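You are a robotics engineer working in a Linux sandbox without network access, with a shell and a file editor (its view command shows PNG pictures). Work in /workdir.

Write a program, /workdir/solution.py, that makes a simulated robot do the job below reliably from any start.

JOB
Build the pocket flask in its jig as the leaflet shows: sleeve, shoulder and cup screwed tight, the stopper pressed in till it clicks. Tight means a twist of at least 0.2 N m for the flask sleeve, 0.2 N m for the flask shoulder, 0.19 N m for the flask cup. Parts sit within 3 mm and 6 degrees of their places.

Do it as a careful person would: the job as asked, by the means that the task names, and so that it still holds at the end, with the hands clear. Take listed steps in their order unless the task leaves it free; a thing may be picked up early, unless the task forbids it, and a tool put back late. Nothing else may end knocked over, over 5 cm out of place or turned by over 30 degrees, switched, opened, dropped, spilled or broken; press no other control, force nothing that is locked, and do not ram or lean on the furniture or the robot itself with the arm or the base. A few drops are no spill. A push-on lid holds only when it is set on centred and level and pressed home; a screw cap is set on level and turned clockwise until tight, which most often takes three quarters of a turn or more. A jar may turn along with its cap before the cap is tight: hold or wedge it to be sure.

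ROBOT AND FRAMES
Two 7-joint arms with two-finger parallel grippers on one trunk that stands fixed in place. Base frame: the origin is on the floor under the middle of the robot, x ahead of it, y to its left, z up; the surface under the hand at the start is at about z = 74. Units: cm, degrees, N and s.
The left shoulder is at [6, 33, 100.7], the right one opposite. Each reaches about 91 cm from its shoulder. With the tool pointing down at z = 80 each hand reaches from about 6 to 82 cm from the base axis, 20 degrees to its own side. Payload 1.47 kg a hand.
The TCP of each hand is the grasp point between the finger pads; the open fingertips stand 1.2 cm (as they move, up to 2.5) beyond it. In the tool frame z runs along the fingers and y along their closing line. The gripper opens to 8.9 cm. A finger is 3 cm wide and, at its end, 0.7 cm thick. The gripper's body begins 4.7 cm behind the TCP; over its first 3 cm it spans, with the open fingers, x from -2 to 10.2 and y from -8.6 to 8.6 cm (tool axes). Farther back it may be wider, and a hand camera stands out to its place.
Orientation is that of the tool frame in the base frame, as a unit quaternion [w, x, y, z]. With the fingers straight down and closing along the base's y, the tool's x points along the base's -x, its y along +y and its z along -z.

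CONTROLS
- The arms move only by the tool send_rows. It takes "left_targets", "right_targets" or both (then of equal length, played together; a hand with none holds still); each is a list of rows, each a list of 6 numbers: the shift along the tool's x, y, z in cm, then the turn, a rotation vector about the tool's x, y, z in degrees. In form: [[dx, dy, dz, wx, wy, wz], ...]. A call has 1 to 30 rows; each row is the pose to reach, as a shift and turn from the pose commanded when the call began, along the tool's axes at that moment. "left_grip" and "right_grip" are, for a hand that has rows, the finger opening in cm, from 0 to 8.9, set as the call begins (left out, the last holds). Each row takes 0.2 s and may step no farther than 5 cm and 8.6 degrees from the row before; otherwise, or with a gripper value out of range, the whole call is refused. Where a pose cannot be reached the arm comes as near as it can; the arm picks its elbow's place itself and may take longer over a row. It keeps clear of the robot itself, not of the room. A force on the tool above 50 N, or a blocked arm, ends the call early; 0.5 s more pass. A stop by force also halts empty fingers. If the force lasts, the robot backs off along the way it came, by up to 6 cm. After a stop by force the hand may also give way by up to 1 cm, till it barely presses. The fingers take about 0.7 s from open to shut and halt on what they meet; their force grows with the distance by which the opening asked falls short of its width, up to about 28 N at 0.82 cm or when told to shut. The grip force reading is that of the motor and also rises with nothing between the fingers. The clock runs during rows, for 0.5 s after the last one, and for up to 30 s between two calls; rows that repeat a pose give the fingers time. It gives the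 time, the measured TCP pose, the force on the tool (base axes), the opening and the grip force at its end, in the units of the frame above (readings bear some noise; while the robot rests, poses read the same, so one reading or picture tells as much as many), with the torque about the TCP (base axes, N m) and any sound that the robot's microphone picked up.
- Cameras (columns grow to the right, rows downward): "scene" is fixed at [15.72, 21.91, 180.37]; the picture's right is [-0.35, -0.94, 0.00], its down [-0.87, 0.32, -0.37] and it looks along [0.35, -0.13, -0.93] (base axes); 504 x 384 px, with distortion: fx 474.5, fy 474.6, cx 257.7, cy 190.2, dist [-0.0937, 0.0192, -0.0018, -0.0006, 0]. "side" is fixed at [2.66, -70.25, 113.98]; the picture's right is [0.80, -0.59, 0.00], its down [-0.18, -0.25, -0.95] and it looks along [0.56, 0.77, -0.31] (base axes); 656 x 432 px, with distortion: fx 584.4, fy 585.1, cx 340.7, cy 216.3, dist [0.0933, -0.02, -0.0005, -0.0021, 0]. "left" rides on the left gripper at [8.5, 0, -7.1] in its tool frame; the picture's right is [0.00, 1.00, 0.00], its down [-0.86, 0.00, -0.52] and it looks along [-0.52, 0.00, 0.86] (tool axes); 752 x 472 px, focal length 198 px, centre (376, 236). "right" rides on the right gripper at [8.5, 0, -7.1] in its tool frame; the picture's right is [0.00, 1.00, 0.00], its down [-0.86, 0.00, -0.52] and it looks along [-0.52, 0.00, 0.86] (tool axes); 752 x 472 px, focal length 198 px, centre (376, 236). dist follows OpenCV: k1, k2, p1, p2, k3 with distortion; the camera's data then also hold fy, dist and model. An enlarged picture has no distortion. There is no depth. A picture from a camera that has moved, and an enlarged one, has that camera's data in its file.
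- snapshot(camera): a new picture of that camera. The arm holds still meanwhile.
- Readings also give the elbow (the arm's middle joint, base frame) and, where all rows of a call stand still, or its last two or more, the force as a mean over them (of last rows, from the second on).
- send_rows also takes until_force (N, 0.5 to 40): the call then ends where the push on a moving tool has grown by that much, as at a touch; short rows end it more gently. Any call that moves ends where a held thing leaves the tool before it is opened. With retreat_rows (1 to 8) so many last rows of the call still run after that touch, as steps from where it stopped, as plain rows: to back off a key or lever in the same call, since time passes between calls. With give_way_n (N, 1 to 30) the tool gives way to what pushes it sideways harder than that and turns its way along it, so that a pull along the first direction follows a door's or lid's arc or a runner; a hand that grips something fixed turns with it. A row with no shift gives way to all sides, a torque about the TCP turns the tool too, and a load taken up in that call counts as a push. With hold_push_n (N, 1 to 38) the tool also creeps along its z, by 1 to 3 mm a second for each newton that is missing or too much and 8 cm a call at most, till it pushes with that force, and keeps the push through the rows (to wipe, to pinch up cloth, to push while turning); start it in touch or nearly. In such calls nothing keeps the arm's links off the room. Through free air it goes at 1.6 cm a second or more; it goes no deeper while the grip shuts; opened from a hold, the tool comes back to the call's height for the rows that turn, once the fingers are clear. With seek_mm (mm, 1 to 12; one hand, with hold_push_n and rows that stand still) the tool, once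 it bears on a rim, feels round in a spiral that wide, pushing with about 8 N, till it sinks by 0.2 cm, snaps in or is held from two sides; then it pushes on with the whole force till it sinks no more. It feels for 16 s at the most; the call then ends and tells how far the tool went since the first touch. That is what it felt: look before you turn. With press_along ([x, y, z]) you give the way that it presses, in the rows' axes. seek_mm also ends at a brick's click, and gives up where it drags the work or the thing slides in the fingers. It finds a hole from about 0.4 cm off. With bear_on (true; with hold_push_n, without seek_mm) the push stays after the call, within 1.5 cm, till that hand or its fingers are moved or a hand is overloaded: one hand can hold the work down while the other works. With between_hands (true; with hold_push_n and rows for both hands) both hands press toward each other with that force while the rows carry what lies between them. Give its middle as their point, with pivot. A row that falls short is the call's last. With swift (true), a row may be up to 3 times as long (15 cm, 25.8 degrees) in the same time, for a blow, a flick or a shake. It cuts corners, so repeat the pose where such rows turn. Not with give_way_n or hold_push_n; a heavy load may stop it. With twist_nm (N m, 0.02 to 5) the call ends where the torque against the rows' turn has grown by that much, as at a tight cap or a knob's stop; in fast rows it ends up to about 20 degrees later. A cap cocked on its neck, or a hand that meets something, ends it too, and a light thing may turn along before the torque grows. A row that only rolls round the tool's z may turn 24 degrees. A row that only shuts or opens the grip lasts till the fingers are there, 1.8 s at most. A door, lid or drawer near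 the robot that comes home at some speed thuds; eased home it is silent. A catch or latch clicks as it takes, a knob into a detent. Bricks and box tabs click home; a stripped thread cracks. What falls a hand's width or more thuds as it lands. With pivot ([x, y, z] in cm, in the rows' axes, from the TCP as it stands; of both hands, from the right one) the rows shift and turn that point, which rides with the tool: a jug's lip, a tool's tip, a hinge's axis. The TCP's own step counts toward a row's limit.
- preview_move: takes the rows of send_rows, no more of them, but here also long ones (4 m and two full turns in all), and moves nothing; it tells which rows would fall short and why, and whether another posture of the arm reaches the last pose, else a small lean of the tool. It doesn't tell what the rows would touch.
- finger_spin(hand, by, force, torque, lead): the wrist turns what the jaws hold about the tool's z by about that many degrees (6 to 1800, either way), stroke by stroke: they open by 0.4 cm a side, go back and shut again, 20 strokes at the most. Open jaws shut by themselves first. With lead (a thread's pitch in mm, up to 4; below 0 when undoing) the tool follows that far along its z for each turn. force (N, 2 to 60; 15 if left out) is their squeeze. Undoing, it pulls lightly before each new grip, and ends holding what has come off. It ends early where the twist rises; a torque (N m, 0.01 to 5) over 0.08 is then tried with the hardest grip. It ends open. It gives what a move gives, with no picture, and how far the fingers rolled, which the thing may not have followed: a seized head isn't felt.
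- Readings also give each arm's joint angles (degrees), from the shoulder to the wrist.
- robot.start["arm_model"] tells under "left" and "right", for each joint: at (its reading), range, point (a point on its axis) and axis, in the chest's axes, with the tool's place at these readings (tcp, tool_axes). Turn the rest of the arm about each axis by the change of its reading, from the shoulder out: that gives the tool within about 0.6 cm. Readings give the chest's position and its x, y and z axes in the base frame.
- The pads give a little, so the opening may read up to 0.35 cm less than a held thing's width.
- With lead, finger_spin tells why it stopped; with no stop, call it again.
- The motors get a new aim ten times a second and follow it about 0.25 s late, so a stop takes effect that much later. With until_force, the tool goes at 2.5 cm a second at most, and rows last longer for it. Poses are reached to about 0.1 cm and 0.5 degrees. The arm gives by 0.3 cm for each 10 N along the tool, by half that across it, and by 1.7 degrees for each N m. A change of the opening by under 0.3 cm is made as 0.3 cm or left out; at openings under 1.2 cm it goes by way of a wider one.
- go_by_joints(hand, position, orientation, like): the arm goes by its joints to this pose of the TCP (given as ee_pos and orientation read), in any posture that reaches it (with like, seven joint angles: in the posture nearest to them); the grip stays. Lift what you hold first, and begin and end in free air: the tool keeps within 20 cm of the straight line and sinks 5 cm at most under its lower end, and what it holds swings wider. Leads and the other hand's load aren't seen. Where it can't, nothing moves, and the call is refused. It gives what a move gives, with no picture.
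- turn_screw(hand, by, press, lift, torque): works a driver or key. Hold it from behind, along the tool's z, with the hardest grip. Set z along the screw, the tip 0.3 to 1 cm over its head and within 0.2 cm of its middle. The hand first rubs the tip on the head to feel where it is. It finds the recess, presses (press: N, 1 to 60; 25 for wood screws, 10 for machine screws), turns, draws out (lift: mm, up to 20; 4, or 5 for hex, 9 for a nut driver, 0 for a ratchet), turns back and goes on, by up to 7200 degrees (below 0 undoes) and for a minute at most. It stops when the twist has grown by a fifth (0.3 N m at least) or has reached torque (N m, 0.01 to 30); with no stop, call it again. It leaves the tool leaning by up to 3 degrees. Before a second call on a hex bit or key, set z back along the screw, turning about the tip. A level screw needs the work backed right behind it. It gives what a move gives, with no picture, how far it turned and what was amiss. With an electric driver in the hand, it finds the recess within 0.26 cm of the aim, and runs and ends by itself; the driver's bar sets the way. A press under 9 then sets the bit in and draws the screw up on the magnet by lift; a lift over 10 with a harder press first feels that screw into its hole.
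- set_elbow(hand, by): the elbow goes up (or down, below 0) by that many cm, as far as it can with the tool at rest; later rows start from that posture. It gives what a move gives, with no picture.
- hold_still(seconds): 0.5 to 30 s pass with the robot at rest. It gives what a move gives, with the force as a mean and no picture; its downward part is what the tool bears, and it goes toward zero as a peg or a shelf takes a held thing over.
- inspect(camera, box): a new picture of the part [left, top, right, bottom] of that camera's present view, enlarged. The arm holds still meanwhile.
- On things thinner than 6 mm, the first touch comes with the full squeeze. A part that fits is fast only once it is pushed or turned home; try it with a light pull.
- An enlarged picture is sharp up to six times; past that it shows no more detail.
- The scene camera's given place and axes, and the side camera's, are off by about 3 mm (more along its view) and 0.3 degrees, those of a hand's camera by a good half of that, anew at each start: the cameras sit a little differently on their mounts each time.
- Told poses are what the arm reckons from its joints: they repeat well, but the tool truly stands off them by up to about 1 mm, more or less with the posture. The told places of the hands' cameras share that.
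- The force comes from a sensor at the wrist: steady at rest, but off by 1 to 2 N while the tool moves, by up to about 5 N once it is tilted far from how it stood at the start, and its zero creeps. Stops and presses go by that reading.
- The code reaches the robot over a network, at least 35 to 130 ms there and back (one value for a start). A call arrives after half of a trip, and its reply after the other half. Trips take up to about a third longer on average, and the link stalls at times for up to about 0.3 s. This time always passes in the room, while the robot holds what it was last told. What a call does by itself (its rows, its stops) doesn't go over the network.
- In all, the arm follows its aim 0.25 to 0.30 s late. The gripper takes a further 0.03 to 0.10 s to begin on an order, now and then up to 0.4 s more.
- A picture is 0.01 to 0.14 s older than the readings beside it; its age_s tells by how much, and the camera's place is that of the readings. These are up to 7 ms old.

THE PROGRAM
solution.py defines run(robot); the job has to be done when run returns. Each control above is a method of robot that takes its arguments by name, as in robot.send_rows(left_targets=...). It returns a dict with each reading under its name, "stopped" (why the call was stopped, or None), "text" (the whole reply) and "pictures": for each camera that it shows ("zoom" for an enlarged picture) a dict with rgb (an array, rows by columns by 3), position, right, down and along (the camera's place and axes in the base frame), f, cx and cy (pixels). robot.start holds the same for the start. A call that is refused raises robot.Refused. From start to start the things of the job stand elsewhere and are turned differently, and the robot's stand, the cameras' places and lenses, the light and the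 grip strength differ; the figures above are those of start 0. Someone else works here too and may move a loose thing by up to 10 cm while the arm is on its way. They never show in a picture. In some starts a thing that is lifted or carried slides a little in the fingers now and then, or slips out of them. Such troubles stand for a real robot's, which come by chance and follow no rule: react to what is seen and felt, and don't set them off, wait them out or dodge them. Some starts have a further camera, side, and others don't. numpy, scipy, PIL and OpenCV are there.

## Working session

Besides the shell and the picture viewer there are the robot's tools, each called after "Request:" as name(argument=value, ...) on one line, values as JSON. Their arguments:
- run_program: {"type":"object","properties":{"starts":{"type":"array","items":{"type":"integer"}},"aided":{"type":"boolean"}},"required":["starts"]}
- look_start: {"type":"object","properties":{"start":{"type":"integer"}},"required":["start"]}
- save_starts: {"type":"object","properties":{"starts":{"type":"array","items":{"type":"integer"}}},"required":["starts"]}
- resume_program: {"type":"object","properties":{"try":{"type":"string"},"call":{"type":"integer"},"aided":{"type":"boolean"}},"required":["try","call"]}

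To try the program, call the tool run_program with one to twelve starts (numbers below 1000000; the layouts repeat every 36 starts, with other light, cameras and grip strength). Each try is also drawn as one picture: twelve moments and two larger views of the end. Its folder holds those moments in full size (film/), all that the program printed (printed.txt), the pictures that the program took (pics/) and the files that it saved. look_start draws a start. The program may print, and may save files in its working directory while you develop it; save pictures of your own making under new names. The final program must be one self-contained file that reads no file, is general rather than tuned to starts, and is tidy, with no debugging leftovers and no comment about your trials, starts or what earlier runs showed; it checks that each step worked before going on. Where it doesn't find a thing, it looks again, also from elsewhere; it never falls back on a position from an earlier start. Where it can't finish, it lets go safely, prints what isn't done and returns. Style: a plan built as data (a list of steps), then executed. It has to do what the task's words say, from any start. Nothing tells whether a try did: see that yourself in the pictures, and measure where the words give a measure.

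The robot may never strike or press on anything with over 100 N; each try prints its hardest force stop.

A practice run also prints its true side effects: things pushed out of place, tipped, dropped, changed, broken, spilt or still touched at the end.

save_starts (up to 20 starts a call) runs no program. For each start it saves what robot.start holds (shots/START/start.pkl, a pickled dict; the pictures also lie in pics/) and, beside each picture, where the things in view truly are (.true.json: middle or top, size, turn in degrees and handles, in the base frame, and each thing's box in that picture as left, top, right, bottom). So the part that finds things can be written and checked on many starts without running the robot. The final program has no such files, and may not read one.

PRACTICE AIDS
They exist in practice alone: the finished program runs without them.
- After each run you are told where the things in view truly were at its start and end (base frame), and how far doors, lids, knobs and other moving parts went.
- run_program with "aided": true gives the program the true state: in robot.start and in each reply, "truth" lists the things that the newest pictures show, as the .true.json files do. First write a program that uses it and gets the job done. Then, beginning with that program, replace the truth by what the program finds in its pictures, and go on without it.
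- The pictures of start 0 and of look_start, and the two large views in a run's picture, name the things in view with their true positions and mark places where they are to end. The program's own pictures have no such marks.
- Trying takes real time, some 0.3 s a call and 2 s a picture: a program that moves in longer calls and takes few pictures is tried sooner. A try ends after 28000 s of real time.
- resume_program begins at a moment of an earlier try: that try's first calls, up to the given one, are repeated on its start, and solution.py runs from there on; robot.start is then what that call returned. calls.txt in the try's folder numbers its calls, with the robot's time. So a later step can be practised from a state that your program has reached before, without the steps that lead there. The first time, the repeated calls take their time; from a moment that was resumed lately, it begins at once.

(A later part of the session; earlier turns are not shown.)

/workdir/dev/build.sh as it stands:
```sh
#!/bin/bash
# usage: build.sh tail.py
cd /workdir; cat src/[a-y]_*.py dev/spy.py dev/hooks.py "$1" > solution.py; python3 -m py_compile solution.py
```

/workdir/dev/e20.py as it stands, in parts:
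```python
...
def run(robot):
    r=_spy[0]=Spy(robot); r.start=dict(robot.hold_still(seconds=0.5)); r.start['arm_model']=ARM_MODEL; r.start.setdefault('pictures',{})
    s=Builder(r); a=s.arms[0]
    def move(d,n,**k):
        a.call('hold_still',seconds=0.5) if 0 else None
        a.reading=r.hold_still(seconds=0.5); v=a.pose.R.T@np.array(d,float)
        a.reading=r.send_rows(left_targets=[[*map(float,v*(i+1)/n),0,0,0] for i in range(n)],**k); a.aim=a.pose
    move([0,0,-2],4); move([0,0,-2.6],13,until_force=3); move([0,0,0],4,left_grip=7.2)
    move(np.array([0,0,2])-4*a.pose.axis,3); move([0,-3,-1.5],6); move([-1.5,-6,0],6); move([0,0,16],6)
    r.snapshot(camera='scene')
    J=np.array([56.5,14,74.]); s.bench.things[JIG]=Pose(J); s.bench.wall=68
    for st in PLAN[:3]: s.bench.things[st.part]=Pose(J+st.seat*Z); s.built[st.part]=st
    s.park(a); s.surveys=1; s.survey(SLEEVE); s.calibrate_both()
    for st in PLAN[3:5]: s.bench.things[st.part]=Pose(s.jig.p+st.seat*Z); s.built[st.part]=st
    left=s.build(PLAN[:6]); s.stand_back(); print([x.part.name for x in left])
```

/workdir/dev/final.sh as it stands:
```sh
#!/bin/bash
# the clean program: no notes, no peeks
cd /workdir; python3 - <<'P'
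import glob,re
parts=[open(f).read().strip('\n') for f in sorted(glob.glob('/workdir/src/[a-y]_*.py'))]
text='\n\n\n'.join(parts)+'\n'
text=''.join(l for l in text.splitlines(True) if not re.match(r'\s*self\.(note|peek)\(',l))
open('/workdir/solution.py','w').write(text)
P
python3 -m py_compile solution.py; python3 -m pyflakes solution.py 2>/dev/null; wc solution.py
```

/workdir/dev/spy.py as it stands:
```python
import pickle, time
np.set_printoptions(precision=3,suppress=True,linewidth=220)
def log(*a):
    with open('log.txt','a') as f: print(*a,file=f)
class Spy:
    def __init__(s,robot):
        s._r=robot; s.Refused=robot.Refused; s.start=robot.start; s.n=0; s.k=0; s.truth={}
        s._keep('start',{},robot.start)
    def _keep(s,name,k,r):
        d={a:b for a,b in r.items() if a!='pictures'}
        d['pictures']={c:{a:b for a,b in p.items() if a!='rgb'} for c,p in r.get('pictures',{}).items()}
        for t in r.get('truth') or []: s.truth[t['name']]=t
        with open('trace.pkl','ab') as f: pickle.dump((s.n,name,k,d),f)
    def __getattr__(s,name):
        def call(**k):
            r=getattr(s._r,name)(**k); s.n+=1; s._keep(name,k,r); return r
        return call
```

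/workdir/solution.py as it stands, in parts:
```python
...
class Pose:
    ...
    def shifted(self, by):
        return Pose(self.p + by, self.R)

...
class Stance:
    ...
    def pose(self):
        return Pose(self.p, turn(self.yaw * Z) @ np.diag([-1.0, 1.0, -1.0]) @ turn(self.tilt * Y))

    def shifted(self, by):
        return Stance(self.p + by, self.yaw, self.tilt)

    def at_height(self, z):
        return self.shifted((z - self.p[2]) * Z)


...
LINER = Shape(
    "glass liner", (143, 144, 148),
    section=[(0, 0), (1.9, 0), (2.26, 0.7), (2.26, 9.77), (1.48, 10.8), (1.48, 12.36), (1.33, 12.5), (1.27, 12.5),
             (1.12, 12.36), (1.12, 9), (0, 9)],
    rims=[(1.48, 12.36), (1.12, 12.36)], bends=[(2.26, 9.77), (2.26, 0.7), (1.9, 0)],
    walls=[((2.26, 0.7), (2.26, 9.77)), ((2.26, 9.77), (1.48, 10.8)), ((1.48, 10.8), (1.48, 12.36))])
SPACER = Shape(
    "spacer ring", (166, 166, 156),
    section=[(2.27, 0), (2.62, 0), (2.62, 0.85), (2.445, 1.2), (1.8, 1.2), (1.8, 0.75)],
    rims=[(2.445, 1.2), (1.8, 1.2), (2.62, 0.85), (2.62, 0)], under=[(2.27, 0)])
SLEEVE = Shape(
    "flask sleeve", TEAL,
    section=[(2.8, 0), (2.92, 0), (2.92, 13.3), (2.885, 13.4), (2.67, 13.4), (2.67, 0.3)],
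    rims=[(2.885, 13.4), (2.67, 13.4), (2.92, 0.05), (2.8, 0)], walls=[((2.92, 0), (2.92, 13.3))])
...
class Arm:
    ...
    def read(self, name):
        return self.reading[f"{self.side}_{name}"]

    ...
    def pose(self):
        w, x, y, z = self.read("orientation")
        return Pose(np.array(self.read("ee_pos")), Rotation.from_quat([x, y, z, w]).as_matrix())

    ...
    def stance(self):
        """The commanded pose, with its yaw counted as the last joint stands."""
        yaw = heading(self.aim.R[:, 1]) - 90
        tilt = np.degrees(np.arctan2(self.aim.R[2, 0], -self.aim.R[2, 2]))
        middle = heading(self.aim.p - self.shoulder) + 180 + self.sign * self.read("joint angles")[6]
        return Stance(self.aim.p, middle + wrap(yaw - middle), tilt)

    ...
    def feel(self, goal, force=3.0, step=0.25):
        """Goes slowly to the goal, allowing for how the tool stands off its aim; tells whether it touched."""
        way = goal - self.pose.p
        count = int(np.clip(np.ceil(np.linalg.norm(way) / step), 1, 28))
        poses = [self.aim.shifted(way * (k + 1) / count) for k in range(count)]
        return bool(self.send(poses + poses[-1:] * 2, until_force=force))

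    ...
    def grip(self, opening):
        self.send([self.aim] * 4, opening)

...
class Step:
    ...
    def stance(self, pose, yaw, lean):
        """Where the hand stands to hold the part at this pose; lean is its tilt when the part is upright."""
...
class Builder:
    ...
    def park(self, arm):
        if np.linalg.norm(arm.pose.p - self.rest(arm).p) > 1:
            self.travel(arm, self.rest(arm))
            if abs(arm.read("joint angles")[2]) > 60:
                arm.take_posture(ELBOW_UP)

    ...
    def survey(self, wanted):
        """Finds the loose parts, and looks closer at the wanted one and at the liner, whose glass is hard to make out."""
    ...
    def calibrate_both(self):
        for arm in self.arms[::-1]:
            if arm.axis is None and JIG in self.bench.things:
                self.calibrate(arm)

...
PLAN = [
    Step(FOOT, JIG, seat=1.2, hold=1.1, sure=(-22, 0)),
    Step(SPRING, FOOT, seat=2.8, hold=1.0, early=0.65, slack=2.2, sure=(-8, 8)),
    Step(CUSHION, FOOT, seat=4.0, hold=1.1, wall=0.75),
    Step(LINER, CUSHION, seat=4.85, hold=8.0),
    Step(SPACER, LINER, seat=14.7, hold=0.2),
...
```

Request:
resume_program(try="059_start367", call=154)

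```text
start 367: the program crashed; ended at 502 s after 55 calls; force stops 0; side effects: flask liner is still touched; picture: runs/063_start367/film.png
truly, at the start (base frame, cm): flask foot middle [68.0, 24.0, 75.6], turned -84.0 degrees; foot spring middle [42.2, -6.8, 74.8], turned -61.0 degrees; liner cushion middle [45.5, 20.4, 75.1], turned 13.0 degrees; slim glass liner middle [53.0, -5.0, 80.2], turned 84.0 degrees; spacer ring middle [42.3, 35.1, 74.6], turned 137.0 degrees; neck seal middle [51.9, -15.5, 74.4], turned -79.0 degrees; carrying ring middle [62.5, -10.6, 76.3], turned -90.0 degrees; inner beaker middle [39.2, -15.7, 75.3], turned 127.0 degrees; flask sleeve middle [59.9, 45.9, 76.9], turned 95.0 degrees; flask shoulder middle [66.7, 14.5, 76.0], turned 78.0 degrees; flask stopper middle [75.0, -11.2, 75.3], turned -92.0 degrees; flask cup middle [50.2, -24.6, 76.0], turned 169.0 degrees; temperature probe middle [37.7, -36.4, 74.7], turned 0.0 degrees; temperature probe middle [45.7, -36.4, 74.7], turned 0.0 degrees; temperature probe middle [41.7, -37.6, 74.7], turned 0.0 degrees; temperature probe middle [49.7, -37.6, 74.7], turned 0.0 degrees
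truly, at the end (base frame, cm): flask foot middle [56.5, 14.0, 76.8], turned -90.0 degrees; liner cushion middle [56.4, 14.0, 79.1], turned 10.0 degrees; slim glass liner middle [19.5, 4.4, 9.7], turned -103.0 degrees; spacer ring middle [53.6, -7.0, 74.6], turned -101.0 degrees; neck seal middle [51.9, -15.5, 74.4], turned -79.0 degrees; carrying ring middle [62.5, -10.6, 76.3], turned -90.0 degrees; inner beaker middle [39.2, -15.7, 75.3], turned 127.0 degrees; flask sleeve middle [66.3, 38.2, 80.7], turned -111.0 degrees; flask shoulder middle [66.7, 14.5, 76.0], turned 78.0 degrees; flask stopper middle [75.0, -11.2, 75.3], turned -92.0 degrees; flask cup middle [50.2, -24.6, 76.0], turned 169.0 degrees; leaflet middle [86.0, 24.4, 87.3], turned -88.0 degrees; test flask middle [64.5, -40.0, 83.9], turned -90.0 degrees; temperature probe middle [45.7, -36.4, 74.7], turned 0.0 degrees; temperature probe middle [49.7, -37.6, 74.7], turned 0.0 degrees; temperature probe middle [41.7, -37.6, 74.7], turned 0.0 degrees
Traceback (most recent call last):
  File "solution.py", line 2101, in run
    s.park(a); s.surveys=1; s.survey(SLEEVE); s.calibrate_both()
                            ~~~~~~~~^^^^^^^^
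  File "solution.py", line 1497, in survey
    liner = {} if LINER in known or wanted is LINER else {LINER: self.look_closer(LINER)}
                                                                 ~~~~~~~~~~~~~~~~^^^^^^^
  File "solution.py", line 1514, in look_closer
    raise Unseen(part)
<run_path>.Unseen: the glass liner does not show where it was looked for
```

```bash
cd /workdir; cp dev/solution_059.py solution.py; grep -v "   fit k" runs/063_start367/log.txt | cut -c1-220 | head -90
```

```text
SURVEY [56.5 14. ] wall 53.4 rack -49.4 leaflet 20.4 flask sleeve [66.2 38.2 80.7] [ 50.6 -20.4  76.9] [61.6 35.2 80.7] [67.2 31.6 76.9] [ 48.8 -29.   76.9]
    ring[53.6 -7.  74.6] seal[ 52.  -15.6  74.4] stopp[ 75.2 -11.2  75.3] beake[ 39.2 -15.6  75.3] cup[ 50.2 -24.6  76. ] shoul[66.6 14.6 76. ] sleev[66.2 38.2 80.7] ring[62.6 -9.6 76.2] liner[75.8  8.4 80.2]
 [52 491s] loose glass liner [75.114  9.853 80.503] [0.091 0.105 0.99 ] 0.31
 [54 502s] loose glass liner [76.767  8.49  79.729] [-0.355 -0.206  0.912] 0.41
```

```bash
cd /workdir/dev; python - <<'E'
s=open('e20.py').read()
old=s[s.index("    def move(d,n"):s.index("    J=np.array")]
new='''    a.move(replace(a.stance,p=np.array([64.4,39.9,105.]))); a.move(a.stance.at_height(90)); a.feel(a.pose.p-5*Z,step=0.2); a.grip(7.2); a.move(a.stance.shifted(12*Z))
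'''
s=s.replace(old,new).replace("s.park(a); s.surveys=1; s.survey(SLEEVE); s.calibrate_both()","""s.park(a); s.surveys=1
    for st in PLAN[3:5]: s.bench.things[st.part]=Pose(J+st.seat*Z); s.built[st.part]=st
    s.survey(SLEEVE); keep_=dict(s.bench.things); del s.bench.things[LINER],s.bench.things[SPACER]; s.calibrate_both()""")
open('e20.py','w').write(s)
E
./build.sh dev/e20.py; tail -14 ../solution.py
```

```text
    log('   ',*['%s%s%s'%(S.name.split()[-1][:5],S.middle(p).round(1),'' if p.axis[2]>.7 else p.axis.round(1)) for S,p in b.things.items() if S in PARTS and S not in known])
    return bs

def run(robot):
    r=_spy[0]=Spy(robot); r.start=dict(robot.hold_still(seconds=0.5)); r.start['arm_model']=ARM_MODEL; r.start.setdefault('pictures',{})
    s=Builder(r); a=s.arms[0]
    a.move(replace(a.stance,p=np.array([64.4,39.9,105.]))); a.move(a.stance.at_height(90)); a.feel(a.pose.p-5*Z,step=0.2); a.grip(7.2); a.move(a.stance.shifted(12*Z))
    J=np.array([56.5,14,74.]); s.bench.things[JIG]=Pose(J); s.bench.wall=68
    for st in PLAN[:3]: s.bench.things[st.part]=Pose(J+st.seat*Z); s.built[st.part]=st
    s.park(a); s.surveys=1
    for st in PLAN[3:5]: s.bench.things[st.part]=Pose(J+st.seat*Z); s.built[st.part]=st
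    s.survey(SLEEVE); keep_=dict(s.bench.things); del s.bench.things[LINER],s.bench.things[SPACER]; s.calibrate_both()
    for st in PLAN[3:5]: s.bench.things[st.part]=Pose(s.jig.p+st.seat*Z); s.built[st.part]=st
    left=s.build(PLAN[:6]); s.stand_back(); print([x.part.name for x in left])
```

Request:
resume_program(try="059_start367", call=177)

```text
start 367: the program crashed; ended at 559 s after 51 calls; force stops 0; side effects: flask liner is still touched; picture: runs/064_start367/film.png
truly, at the start (base frame, cm): flask foot middle [68.0, 24.0, 75.6], turned -84.0 degrees; foot spring middle [42.2, -6.8, 74.8], turned -61.0 degrees; liner cushion middle [45.5, 20.4, 75.1], turned 13.0 degrees; slim glass liner middle [53.0, -5.0, 80.2], turned 84.0 degrees; spacer ring middle [42.3, 35.1, 74.6], turned 137.0 degrees; neck seal middle [51.9, -15.5, 74.4], turned -79.0 degrees; carrying ring middle [62.5, -10.6, 76.3], turned -90.0 degrees; inner beaker middle [39.2, -15.7, 75.3], turned 127.0 degrees; flask sleeve middle [59.9, 45.9, 76.9], turned 95.0 degrees; flask shoulder middle [66.7, 14.5, 76.0], turned 78.0 degrees; flask stopper middle [75.0, -11.2, 75.3], turned -92.0 degrees; flask cup middle [50.2, -24.6, 76.0], turned 169.0 degrees; temperature probe middle [37.7, -36.4, 74.7], turned 0.0 degrees; temperature probe middle [45.7, -36.4, 74.7], turned 0.0 degrees; temperature probe middle [41.7, -37.6, 74.7], turned 0.0 degrees; temperature probe middle [49.7, -37.6, 74.7], turned 0.0 degrees
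truly, at the end (base frame, cm): flask foot middle [56.5, 14.0, 76.8], turned -90.0 degrees; liner cushion middle [56.5, 14.1, 79.1], turned 6.0 degrees; slim glass liner middle [19.8, 2.5, 9.8], turned -160.0 degrees; spacer ring middle [55.2, -5.0, 74.6], turned -104.0 degrees; neck seal middle [51.9, -15.5, 74.4], turned -79.0 degrees; carrying ring middle [62.5, -10.6, 76.3], turned -90.0 degrees; inner beaker middle [39.2, -15.7, 75.3], turned 127.0 degrees; flask sleeve middle [63.3, 38.1, 80.7], turned -93.0 degrees; flask shoulder middle [66.7, 14.5, 76.0], turned 78.0 degrees; flask stopper middle [75.0, -11.2, 75.3], turned -92.0 degrees; flask cup middle [50.2, -24.6, 76.0], turned 169.0 degrees; leaflet middle [86.0, 24.4, 87.3], turned -88.0 degrees
Traceback (most recent call last):
  File "solution.py", line 2097, in run
    s.survey(SLEEVE); keep_=dict(s.bench.things); del s.bench.things[LINER],s.bench.things[SPACER]; s.calibrate_both()
                                                                                                    ~~~~~~~~~~~~~~~~^^
  File "solution.py", line 1558, in calibrate_both
    self.calibrate(arm)
    ~~~~~~~~~~~~~~^^^^^
  File "solution.py", line 1548, in calibrate
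    raise Trouble("the jig does not show clearly")
<run_path>.Trouble: the jig does not show clearly
```

```bash
cd /workdir; cp dev/solution_059.py solution.py; grep -v "   fit k" runs/064_start367/log.txt | cut -c1-220 | head -90
```

```text
SURVEY [56.5 14. ] wall 53.4 rack -49.4 leaflet 20.3 flask sleeve [63.2 38.  80.7] [ 50.6 -20.4  76.9] [58.6 35.2 80.7] [64.6 42.8 76.9] [84.6 -0.2 76.9]
    seal[ 52.  -15.4  74.4] stopp[ 75.2 -11.2  75.3] beake[ 39.2 -15.6  75.3] sleev[63.2 38.  80.7] shoul[66.6 14.6 76. ] cup[ 50.2 -24.6  76. ] ring[62.6 -9.6 76.2]
 [43 533s] loose flask sleeve [63.277 38.044 80.7  ] [0. 0. 1.] 0.62
```

```bash
cd /workdir/dev; python - <<'E'
s=open('e20.py').read()
s=s.replace("keep_=dict(s.bench.things); del s.bench.things[LINER],s.bench.things[SPACER]; s.calibrate_both()","s.arms[0].axis=s.arms[1].axis=J")
s=s.replace("def run(robot):","TRIES=1\ndef run(robot):")
open('e20.py','w').write(s)
E
./build.sh dev/e20.py
```

```text
(no output)
```

Request:
resume_program(try="059_start367", call=177)

```text
start 367: the program ran to its end; ended at 808 s after 117 calls; force stops 0; side effects: flask liner is still touched; picture: runs/065_start367/film.png
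truly, at the start (base frame, cm): flask foot middle [68.0, 24.0, 75.6], turned -84.0 degrees; foot spring middle [42.2, -6.8, 74.8], turned -61.0 degrees; liner cushion middle [45.5, 20.4, 75.1], turned 13.0 degrees; slim glass liner middle [53.0, -5.0, 80.2], turned 84.0 degrees; spacer ring middle [42.3, 35.1, 74.6], turned 137.0 degrees; neck seal middle [51.9, -15.5, 74.4], turned -79.0 degrees; carrying ring middle [62.5, -10.6, 76.3], turned -90.0 degrees; inner beaker middle [39.2, -15.7, 75.3], turned 127.0 degrees; flask sleeve middle [59.9, 45.9, 76.9], turned 95.0 degrees; flask shoulder middle [66.7, 14.5, 76.0], turned 78.0 degrees; flask stopper middle [75.0, -11.2, 75.3], turned -92.0 degrees; flask cup middle [50.2, -24.6, 76.0], turned 169.0 degrees; temperature probe middle [37.7, -36.4, 74.7], turned 0.0 degrees; temperature probe middle [45.7, -36.4, 74.7], turned 0.0 degrees; temperature probe middle [41.7, -37.6, 74.7], turned 0.0 degrees; temperature probe middle [49.7, -37.6, 74.7], turned 0.0 degrees
truly, at the end (base frame, cm): flask foot middle [56.5, 14.0, 76.8], turned -90.0 degrees; liner cushion middle [56.5, 14.1, 79.1], turned 6.0 degrees; slim glass liner middle [19.8, 2.5, 9.8], turned -159.0 degrees; spacer ring middle [55.2, -5.0, 74.6], turned -104.0 degrees; neck seal middle [51.9, -15.5, 74.4], turned -79.0 degrees; carrying ring middle [62.5, -10.6, 76.3], turned -90.0 degrees; inner beaker middle [39.2, -15.7, 75.3], turned 127.0 degrees; flask sleeve middle [62.7, 38.0, 81.1], turned -94.0 degrees; flask shoulder middle [66.7, 14.5, 76.0], turned 78.0 degrees; flask stopper middle [75.0, -11.2, 75.3], turned -92.0 degrees; flask cup middle [50.2, -24.6, 76.0], turned 169.0 degrees; test flask middle [64.5, -40.0, 83.9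], turned -90.0 degrees; temperature probe middle [45.7, -36.4, 74.7], turned 0.0 degrees; temperature probe middle [49.7, -37.6, 74.7], turned 0.0 degrees; temperature probe middle [41.7, -37.6, 74.7], turned 0.0 degrees; temperature probe middle [53.7, -36.4, 74.7], turned 0.0 degrees
flask sleeve: the parts that it goes over are no longer home
glass liner: the glass liner does not show where it was looked for
['glass liner', 'spacer ring', 'flask sleeve']
```

```bash
cd /workdir; cp dev/solution_059.py solution.py; cat runs/065_start367/printed.txt; grep -v "   fit k" runs/065_start367/log.txt | cut -c1-220 | head -60
```

```text
flask sleeve: the parts that it goes over are no longer home
glass liner: the glass liner does not show where it was looked for
['glass liner', 'spacer ring', 'flask sleeve']
SURVEY [56.5 14. ] wall 53.4 rack -49.4 leaflet 20.2 flask sleeve [62.6 39.  80.7] [ 50.6 -20.4  76.9] [65.4 34.8 76.9] [82.8 -0.2 76.9] [ 49.  -29.   76.9]
    seal[ 52.  -15.4  74.4] stopp[ 75.2 -11.2  75.3] beake[ 39.2 -15.6  75.3] cup[ 50.2 -24.6  76. ] shoul[66.6 14.6 76. ] sleev[62.6 39.  80.7] ring[62.6 -9.6 76.2]
 [43 532s] loose flask sleeve [62.679 37.943 80.937] [-0.     0.146  0.989] 0.89
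 [45 541s] end 0.0 0.87 0.55
 [48 550s] check [-0.015 -0.122  0.571] 5.0 -0.1 0.19
 [50 565s] check [0.241 0.258 0.699] 0.3 0.0 0.26
 [52 580s] check [-0.04   1.361 -0.175] 23.5 -0.3 0.46
 [54 595s] check [-0.05  -0.173 -0.425] 0.6 0.0 0.28
 [54 595s] TROUBLE flask sleeve the parts that it goes over are no longer home
SURVEY [56.5 14. ] wall 53.4 rack -49.4 leaflet 20.5 glass liner [72.6 37.2 80.2] [75.2  8.  80.2] [75.  31.6 80.2] [74.8 25.4 80.2] [37.6 62.8 76.3]
    ring[55.2 -5.  74.6] seal[ 52.  -15.4  74.4] beake[ 39.2 -15.6  75.3] stopp[ 75.2 -11.4  75.3] cup[ 50.2 -24.6  76. ] sleev[62.6 39.  80.7] shoul[66.6 14.6 76. ] ring[62.6 -9.6 76.2] liner[72.6 37.2 80.2]
 [88 679s] loose glass liner [71.595 36.349 80.958] [-0.243  0.612  0.753] 0.33
 [91 693s] loose glass liner [71.648 37.457 79.743] [-0.269  0.649  0.711] 0.35
 [93 705s] loose glass liner [74.816  8.006 81.242] [0.011 0.546 0.838] 0.31
 [95 714s] loose glass liner [76.553  8.444 79.711] [-0.347 -0.199  0.917] 0.33
 [97 722s] loose glass liner [76.563 32.15  80.961] [-0.289  0.013  0.957] 0.25
 [100 736s] loose glass liner [76.407 31.832 80.954] [-0.231 -0.492  0.839] 0.21
 [103 752s] loose glass liner [76.604 26.371 79.96 ] [-0.241 -0.663  0.709] 0.34
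 [106 767s] loose glass liner [76.232 24.972 81.193] [-0.343 -0.186  0.921] 0.25
 [110 784s] loose glass liner [40.158 62.539 76.159] [-0.993  0.115  0.001] 0.27
 [114 796s] loose glass liner [34.358 62.17  76.8  ] [ 1.    -0.002 -0.001] 0.31
 [114 796s] TROUBLE glass liner the glass liner does not show where it was looked for
```

```bash
cd /workdir; dev/final.sh; cp solution.py dev/solution_066.py; rm -rf dev/src_066; cp -r src dev/src_066; diff dev/solution_059.py solution.py; awk 'length>135' solution.py | wc -l
```

```text
  2001  12902 103720 solution.py
1a2
> from collections import Counter
648a650,655
>     def room_behind(self, arm, poses):
>         """For each tool pose, the least distance of the arm's wrist and forearm from the bench and the parts."""
>         balls = np.array([arm.balls(pose) for pose in poses])
>         gaps = [shape.distance(pose.inverse(balls[..., :3])) for shape, pose in self.things.items() if shape in PARTS]
>         return (np.min(gaps + [balls[..., 2] - BENCH], axis=0) - balls[..., 3]).min(1)
> 
860a868,869
> # balls for the wrist's housing and the forearm: from the wrist along the forearm and along the sixth joint's axis, radius
> ARM_BALLS = np.array([(0, -3, 4.6), (0, 2, 4.6), (0, 7, 4.6), (-7, 7, 4.0), (-16, 0, 6.0), (-23, 0, 6.0)])
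955a965,969
>     def balls(self, pose):
>         """The wrist and the forearm as rows of x, y, z and radius in the base frame."""
>         wrist, forearm = self.posture(pose)
>         return np.c_[self.shoulder + wrist + ARM_BALLS[:, :2] @ [forearm, unit(np.cross(forearm, pose.axis))], ARM_BALLS[:, 2]]
> 
1202a1217,1221
> def backed_off(stance):
>     """Where a hand that leans far goes when it has let go."""
>     return stance.shifted(2 * Z - 4 * stance.pose.axis)
> 
> 
1210c1229,1231
<         room = bench.room([stance.pose for stance in able], hand_balls(opening), skip)
---
>         poses = [stance.pose for stance in able]
>         behind = np.minimum(bench.room_behind(arm, poses), bench.room_behind(arm, [backed_off(stance).pose for stance in able]))
>         room = np.minimum(bench.room(poses, hand_balls(opening), skip), behind)
1213c1234,1235
<         costs[strain < 1] = 6 * np.maximum(1.3 - room, 0) ** 2 + 2 * failures + NEVER * (room < 0.05)
---
>         costs[strain < 1] = (6 * np.maximum(1.3 - room, 0) ** 2 + 0.3 * np.maximum(4 - behind, 0)
>                              + 2 * failures + NEVER * (room < 0.05))
1377c1399
<         self.built = []         # the parts that are home
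---
>         self.built = {}         # the parts that are home, each with its step
1393c1415
<         return [(shape, self.bench.things[shape]) for shape in [JIG] + self.built if shape is not without]
---
>         return [(shape, self.bench.things[shape]) for shape in [JIG, *self.built] if shape is not without]
1407c1429,1430
<             return self.bench.room([stance.pose for stance in stances], balls, doubt=doubt).min()
---
>             poses = [stance.pose for stance in stances]
>             return np.minimum(self.bench.room(poses, balls, doubt=doubt), self.bench.room_behind(arm, poses)).min()
1470c1493
<         known = {shape: pose for shape, pose in self.bench.things.items() if shape in FIXTURES + self.built}
---
>         known = {shape: pose for shape, pose in self.bench.things.items() if shape in [*FIXTURES, *self.built]}
1635c1658
<             arm.move(arm.stance.shifted(2 * Z - 4 * arm.aim.axis), step=2)
---
>             arm.move(backed_off(arm.stance), step=2)
1867a1891,1901
>     def take_stock(self):
>         """Looks again at the spacer and the liner, which stand free; what no longer shows has to be fitted anew."""
>         for part in (SPACER, LINER):
>             step = self.built.pop(part)
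>             if self.sight_on_jig(step, 0.6).match > 0.6:
>                 self.built[part] = step
>                 break
>             del self.bench.things[part]
>         if SPACER not in self.built:
>             raise Trouble("the parts that it goes over are no longer home")
> 
1884a1919,1920
>             if step.part is SLEEVE:
>                 self.take_stock()
1922,1935c1958,1970
<         for k, step in enumerate(plan):
<             for attempt in range(TRIES):
<                 try:
<                     if attempt:
<                         self.recover(step)
<                     self.fit(plan[k:])
<                     self.built.append(step.part)
<                     print(f"{step.part.name}: done")
<                     break
<                 except SETBACKS as trouble:
<                     print(f"{step.part.name}: {trouble}")
<             else:
<                 return plan[k:]
<         return []
---
>         setbacks, troubled = Counter(), False
>         while (steps := plan[len(self.built):]) and setbacks[steps[0]] < TRIES:
>             step = steps[0]
>             try:
>                 if troubled:
>                     self.recover(step)
>                 self.fit(steps)
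>                 self.built[step.part], troubled = step, False
>                 print(f"{step.part.name}: done")
>             except SETBACKS as trouble:
>                 setbacks[step], troubled = setbacks[step] + 1, True
>                 print(f"{step.part.name}: {trouble}")
>         return steps
1
```

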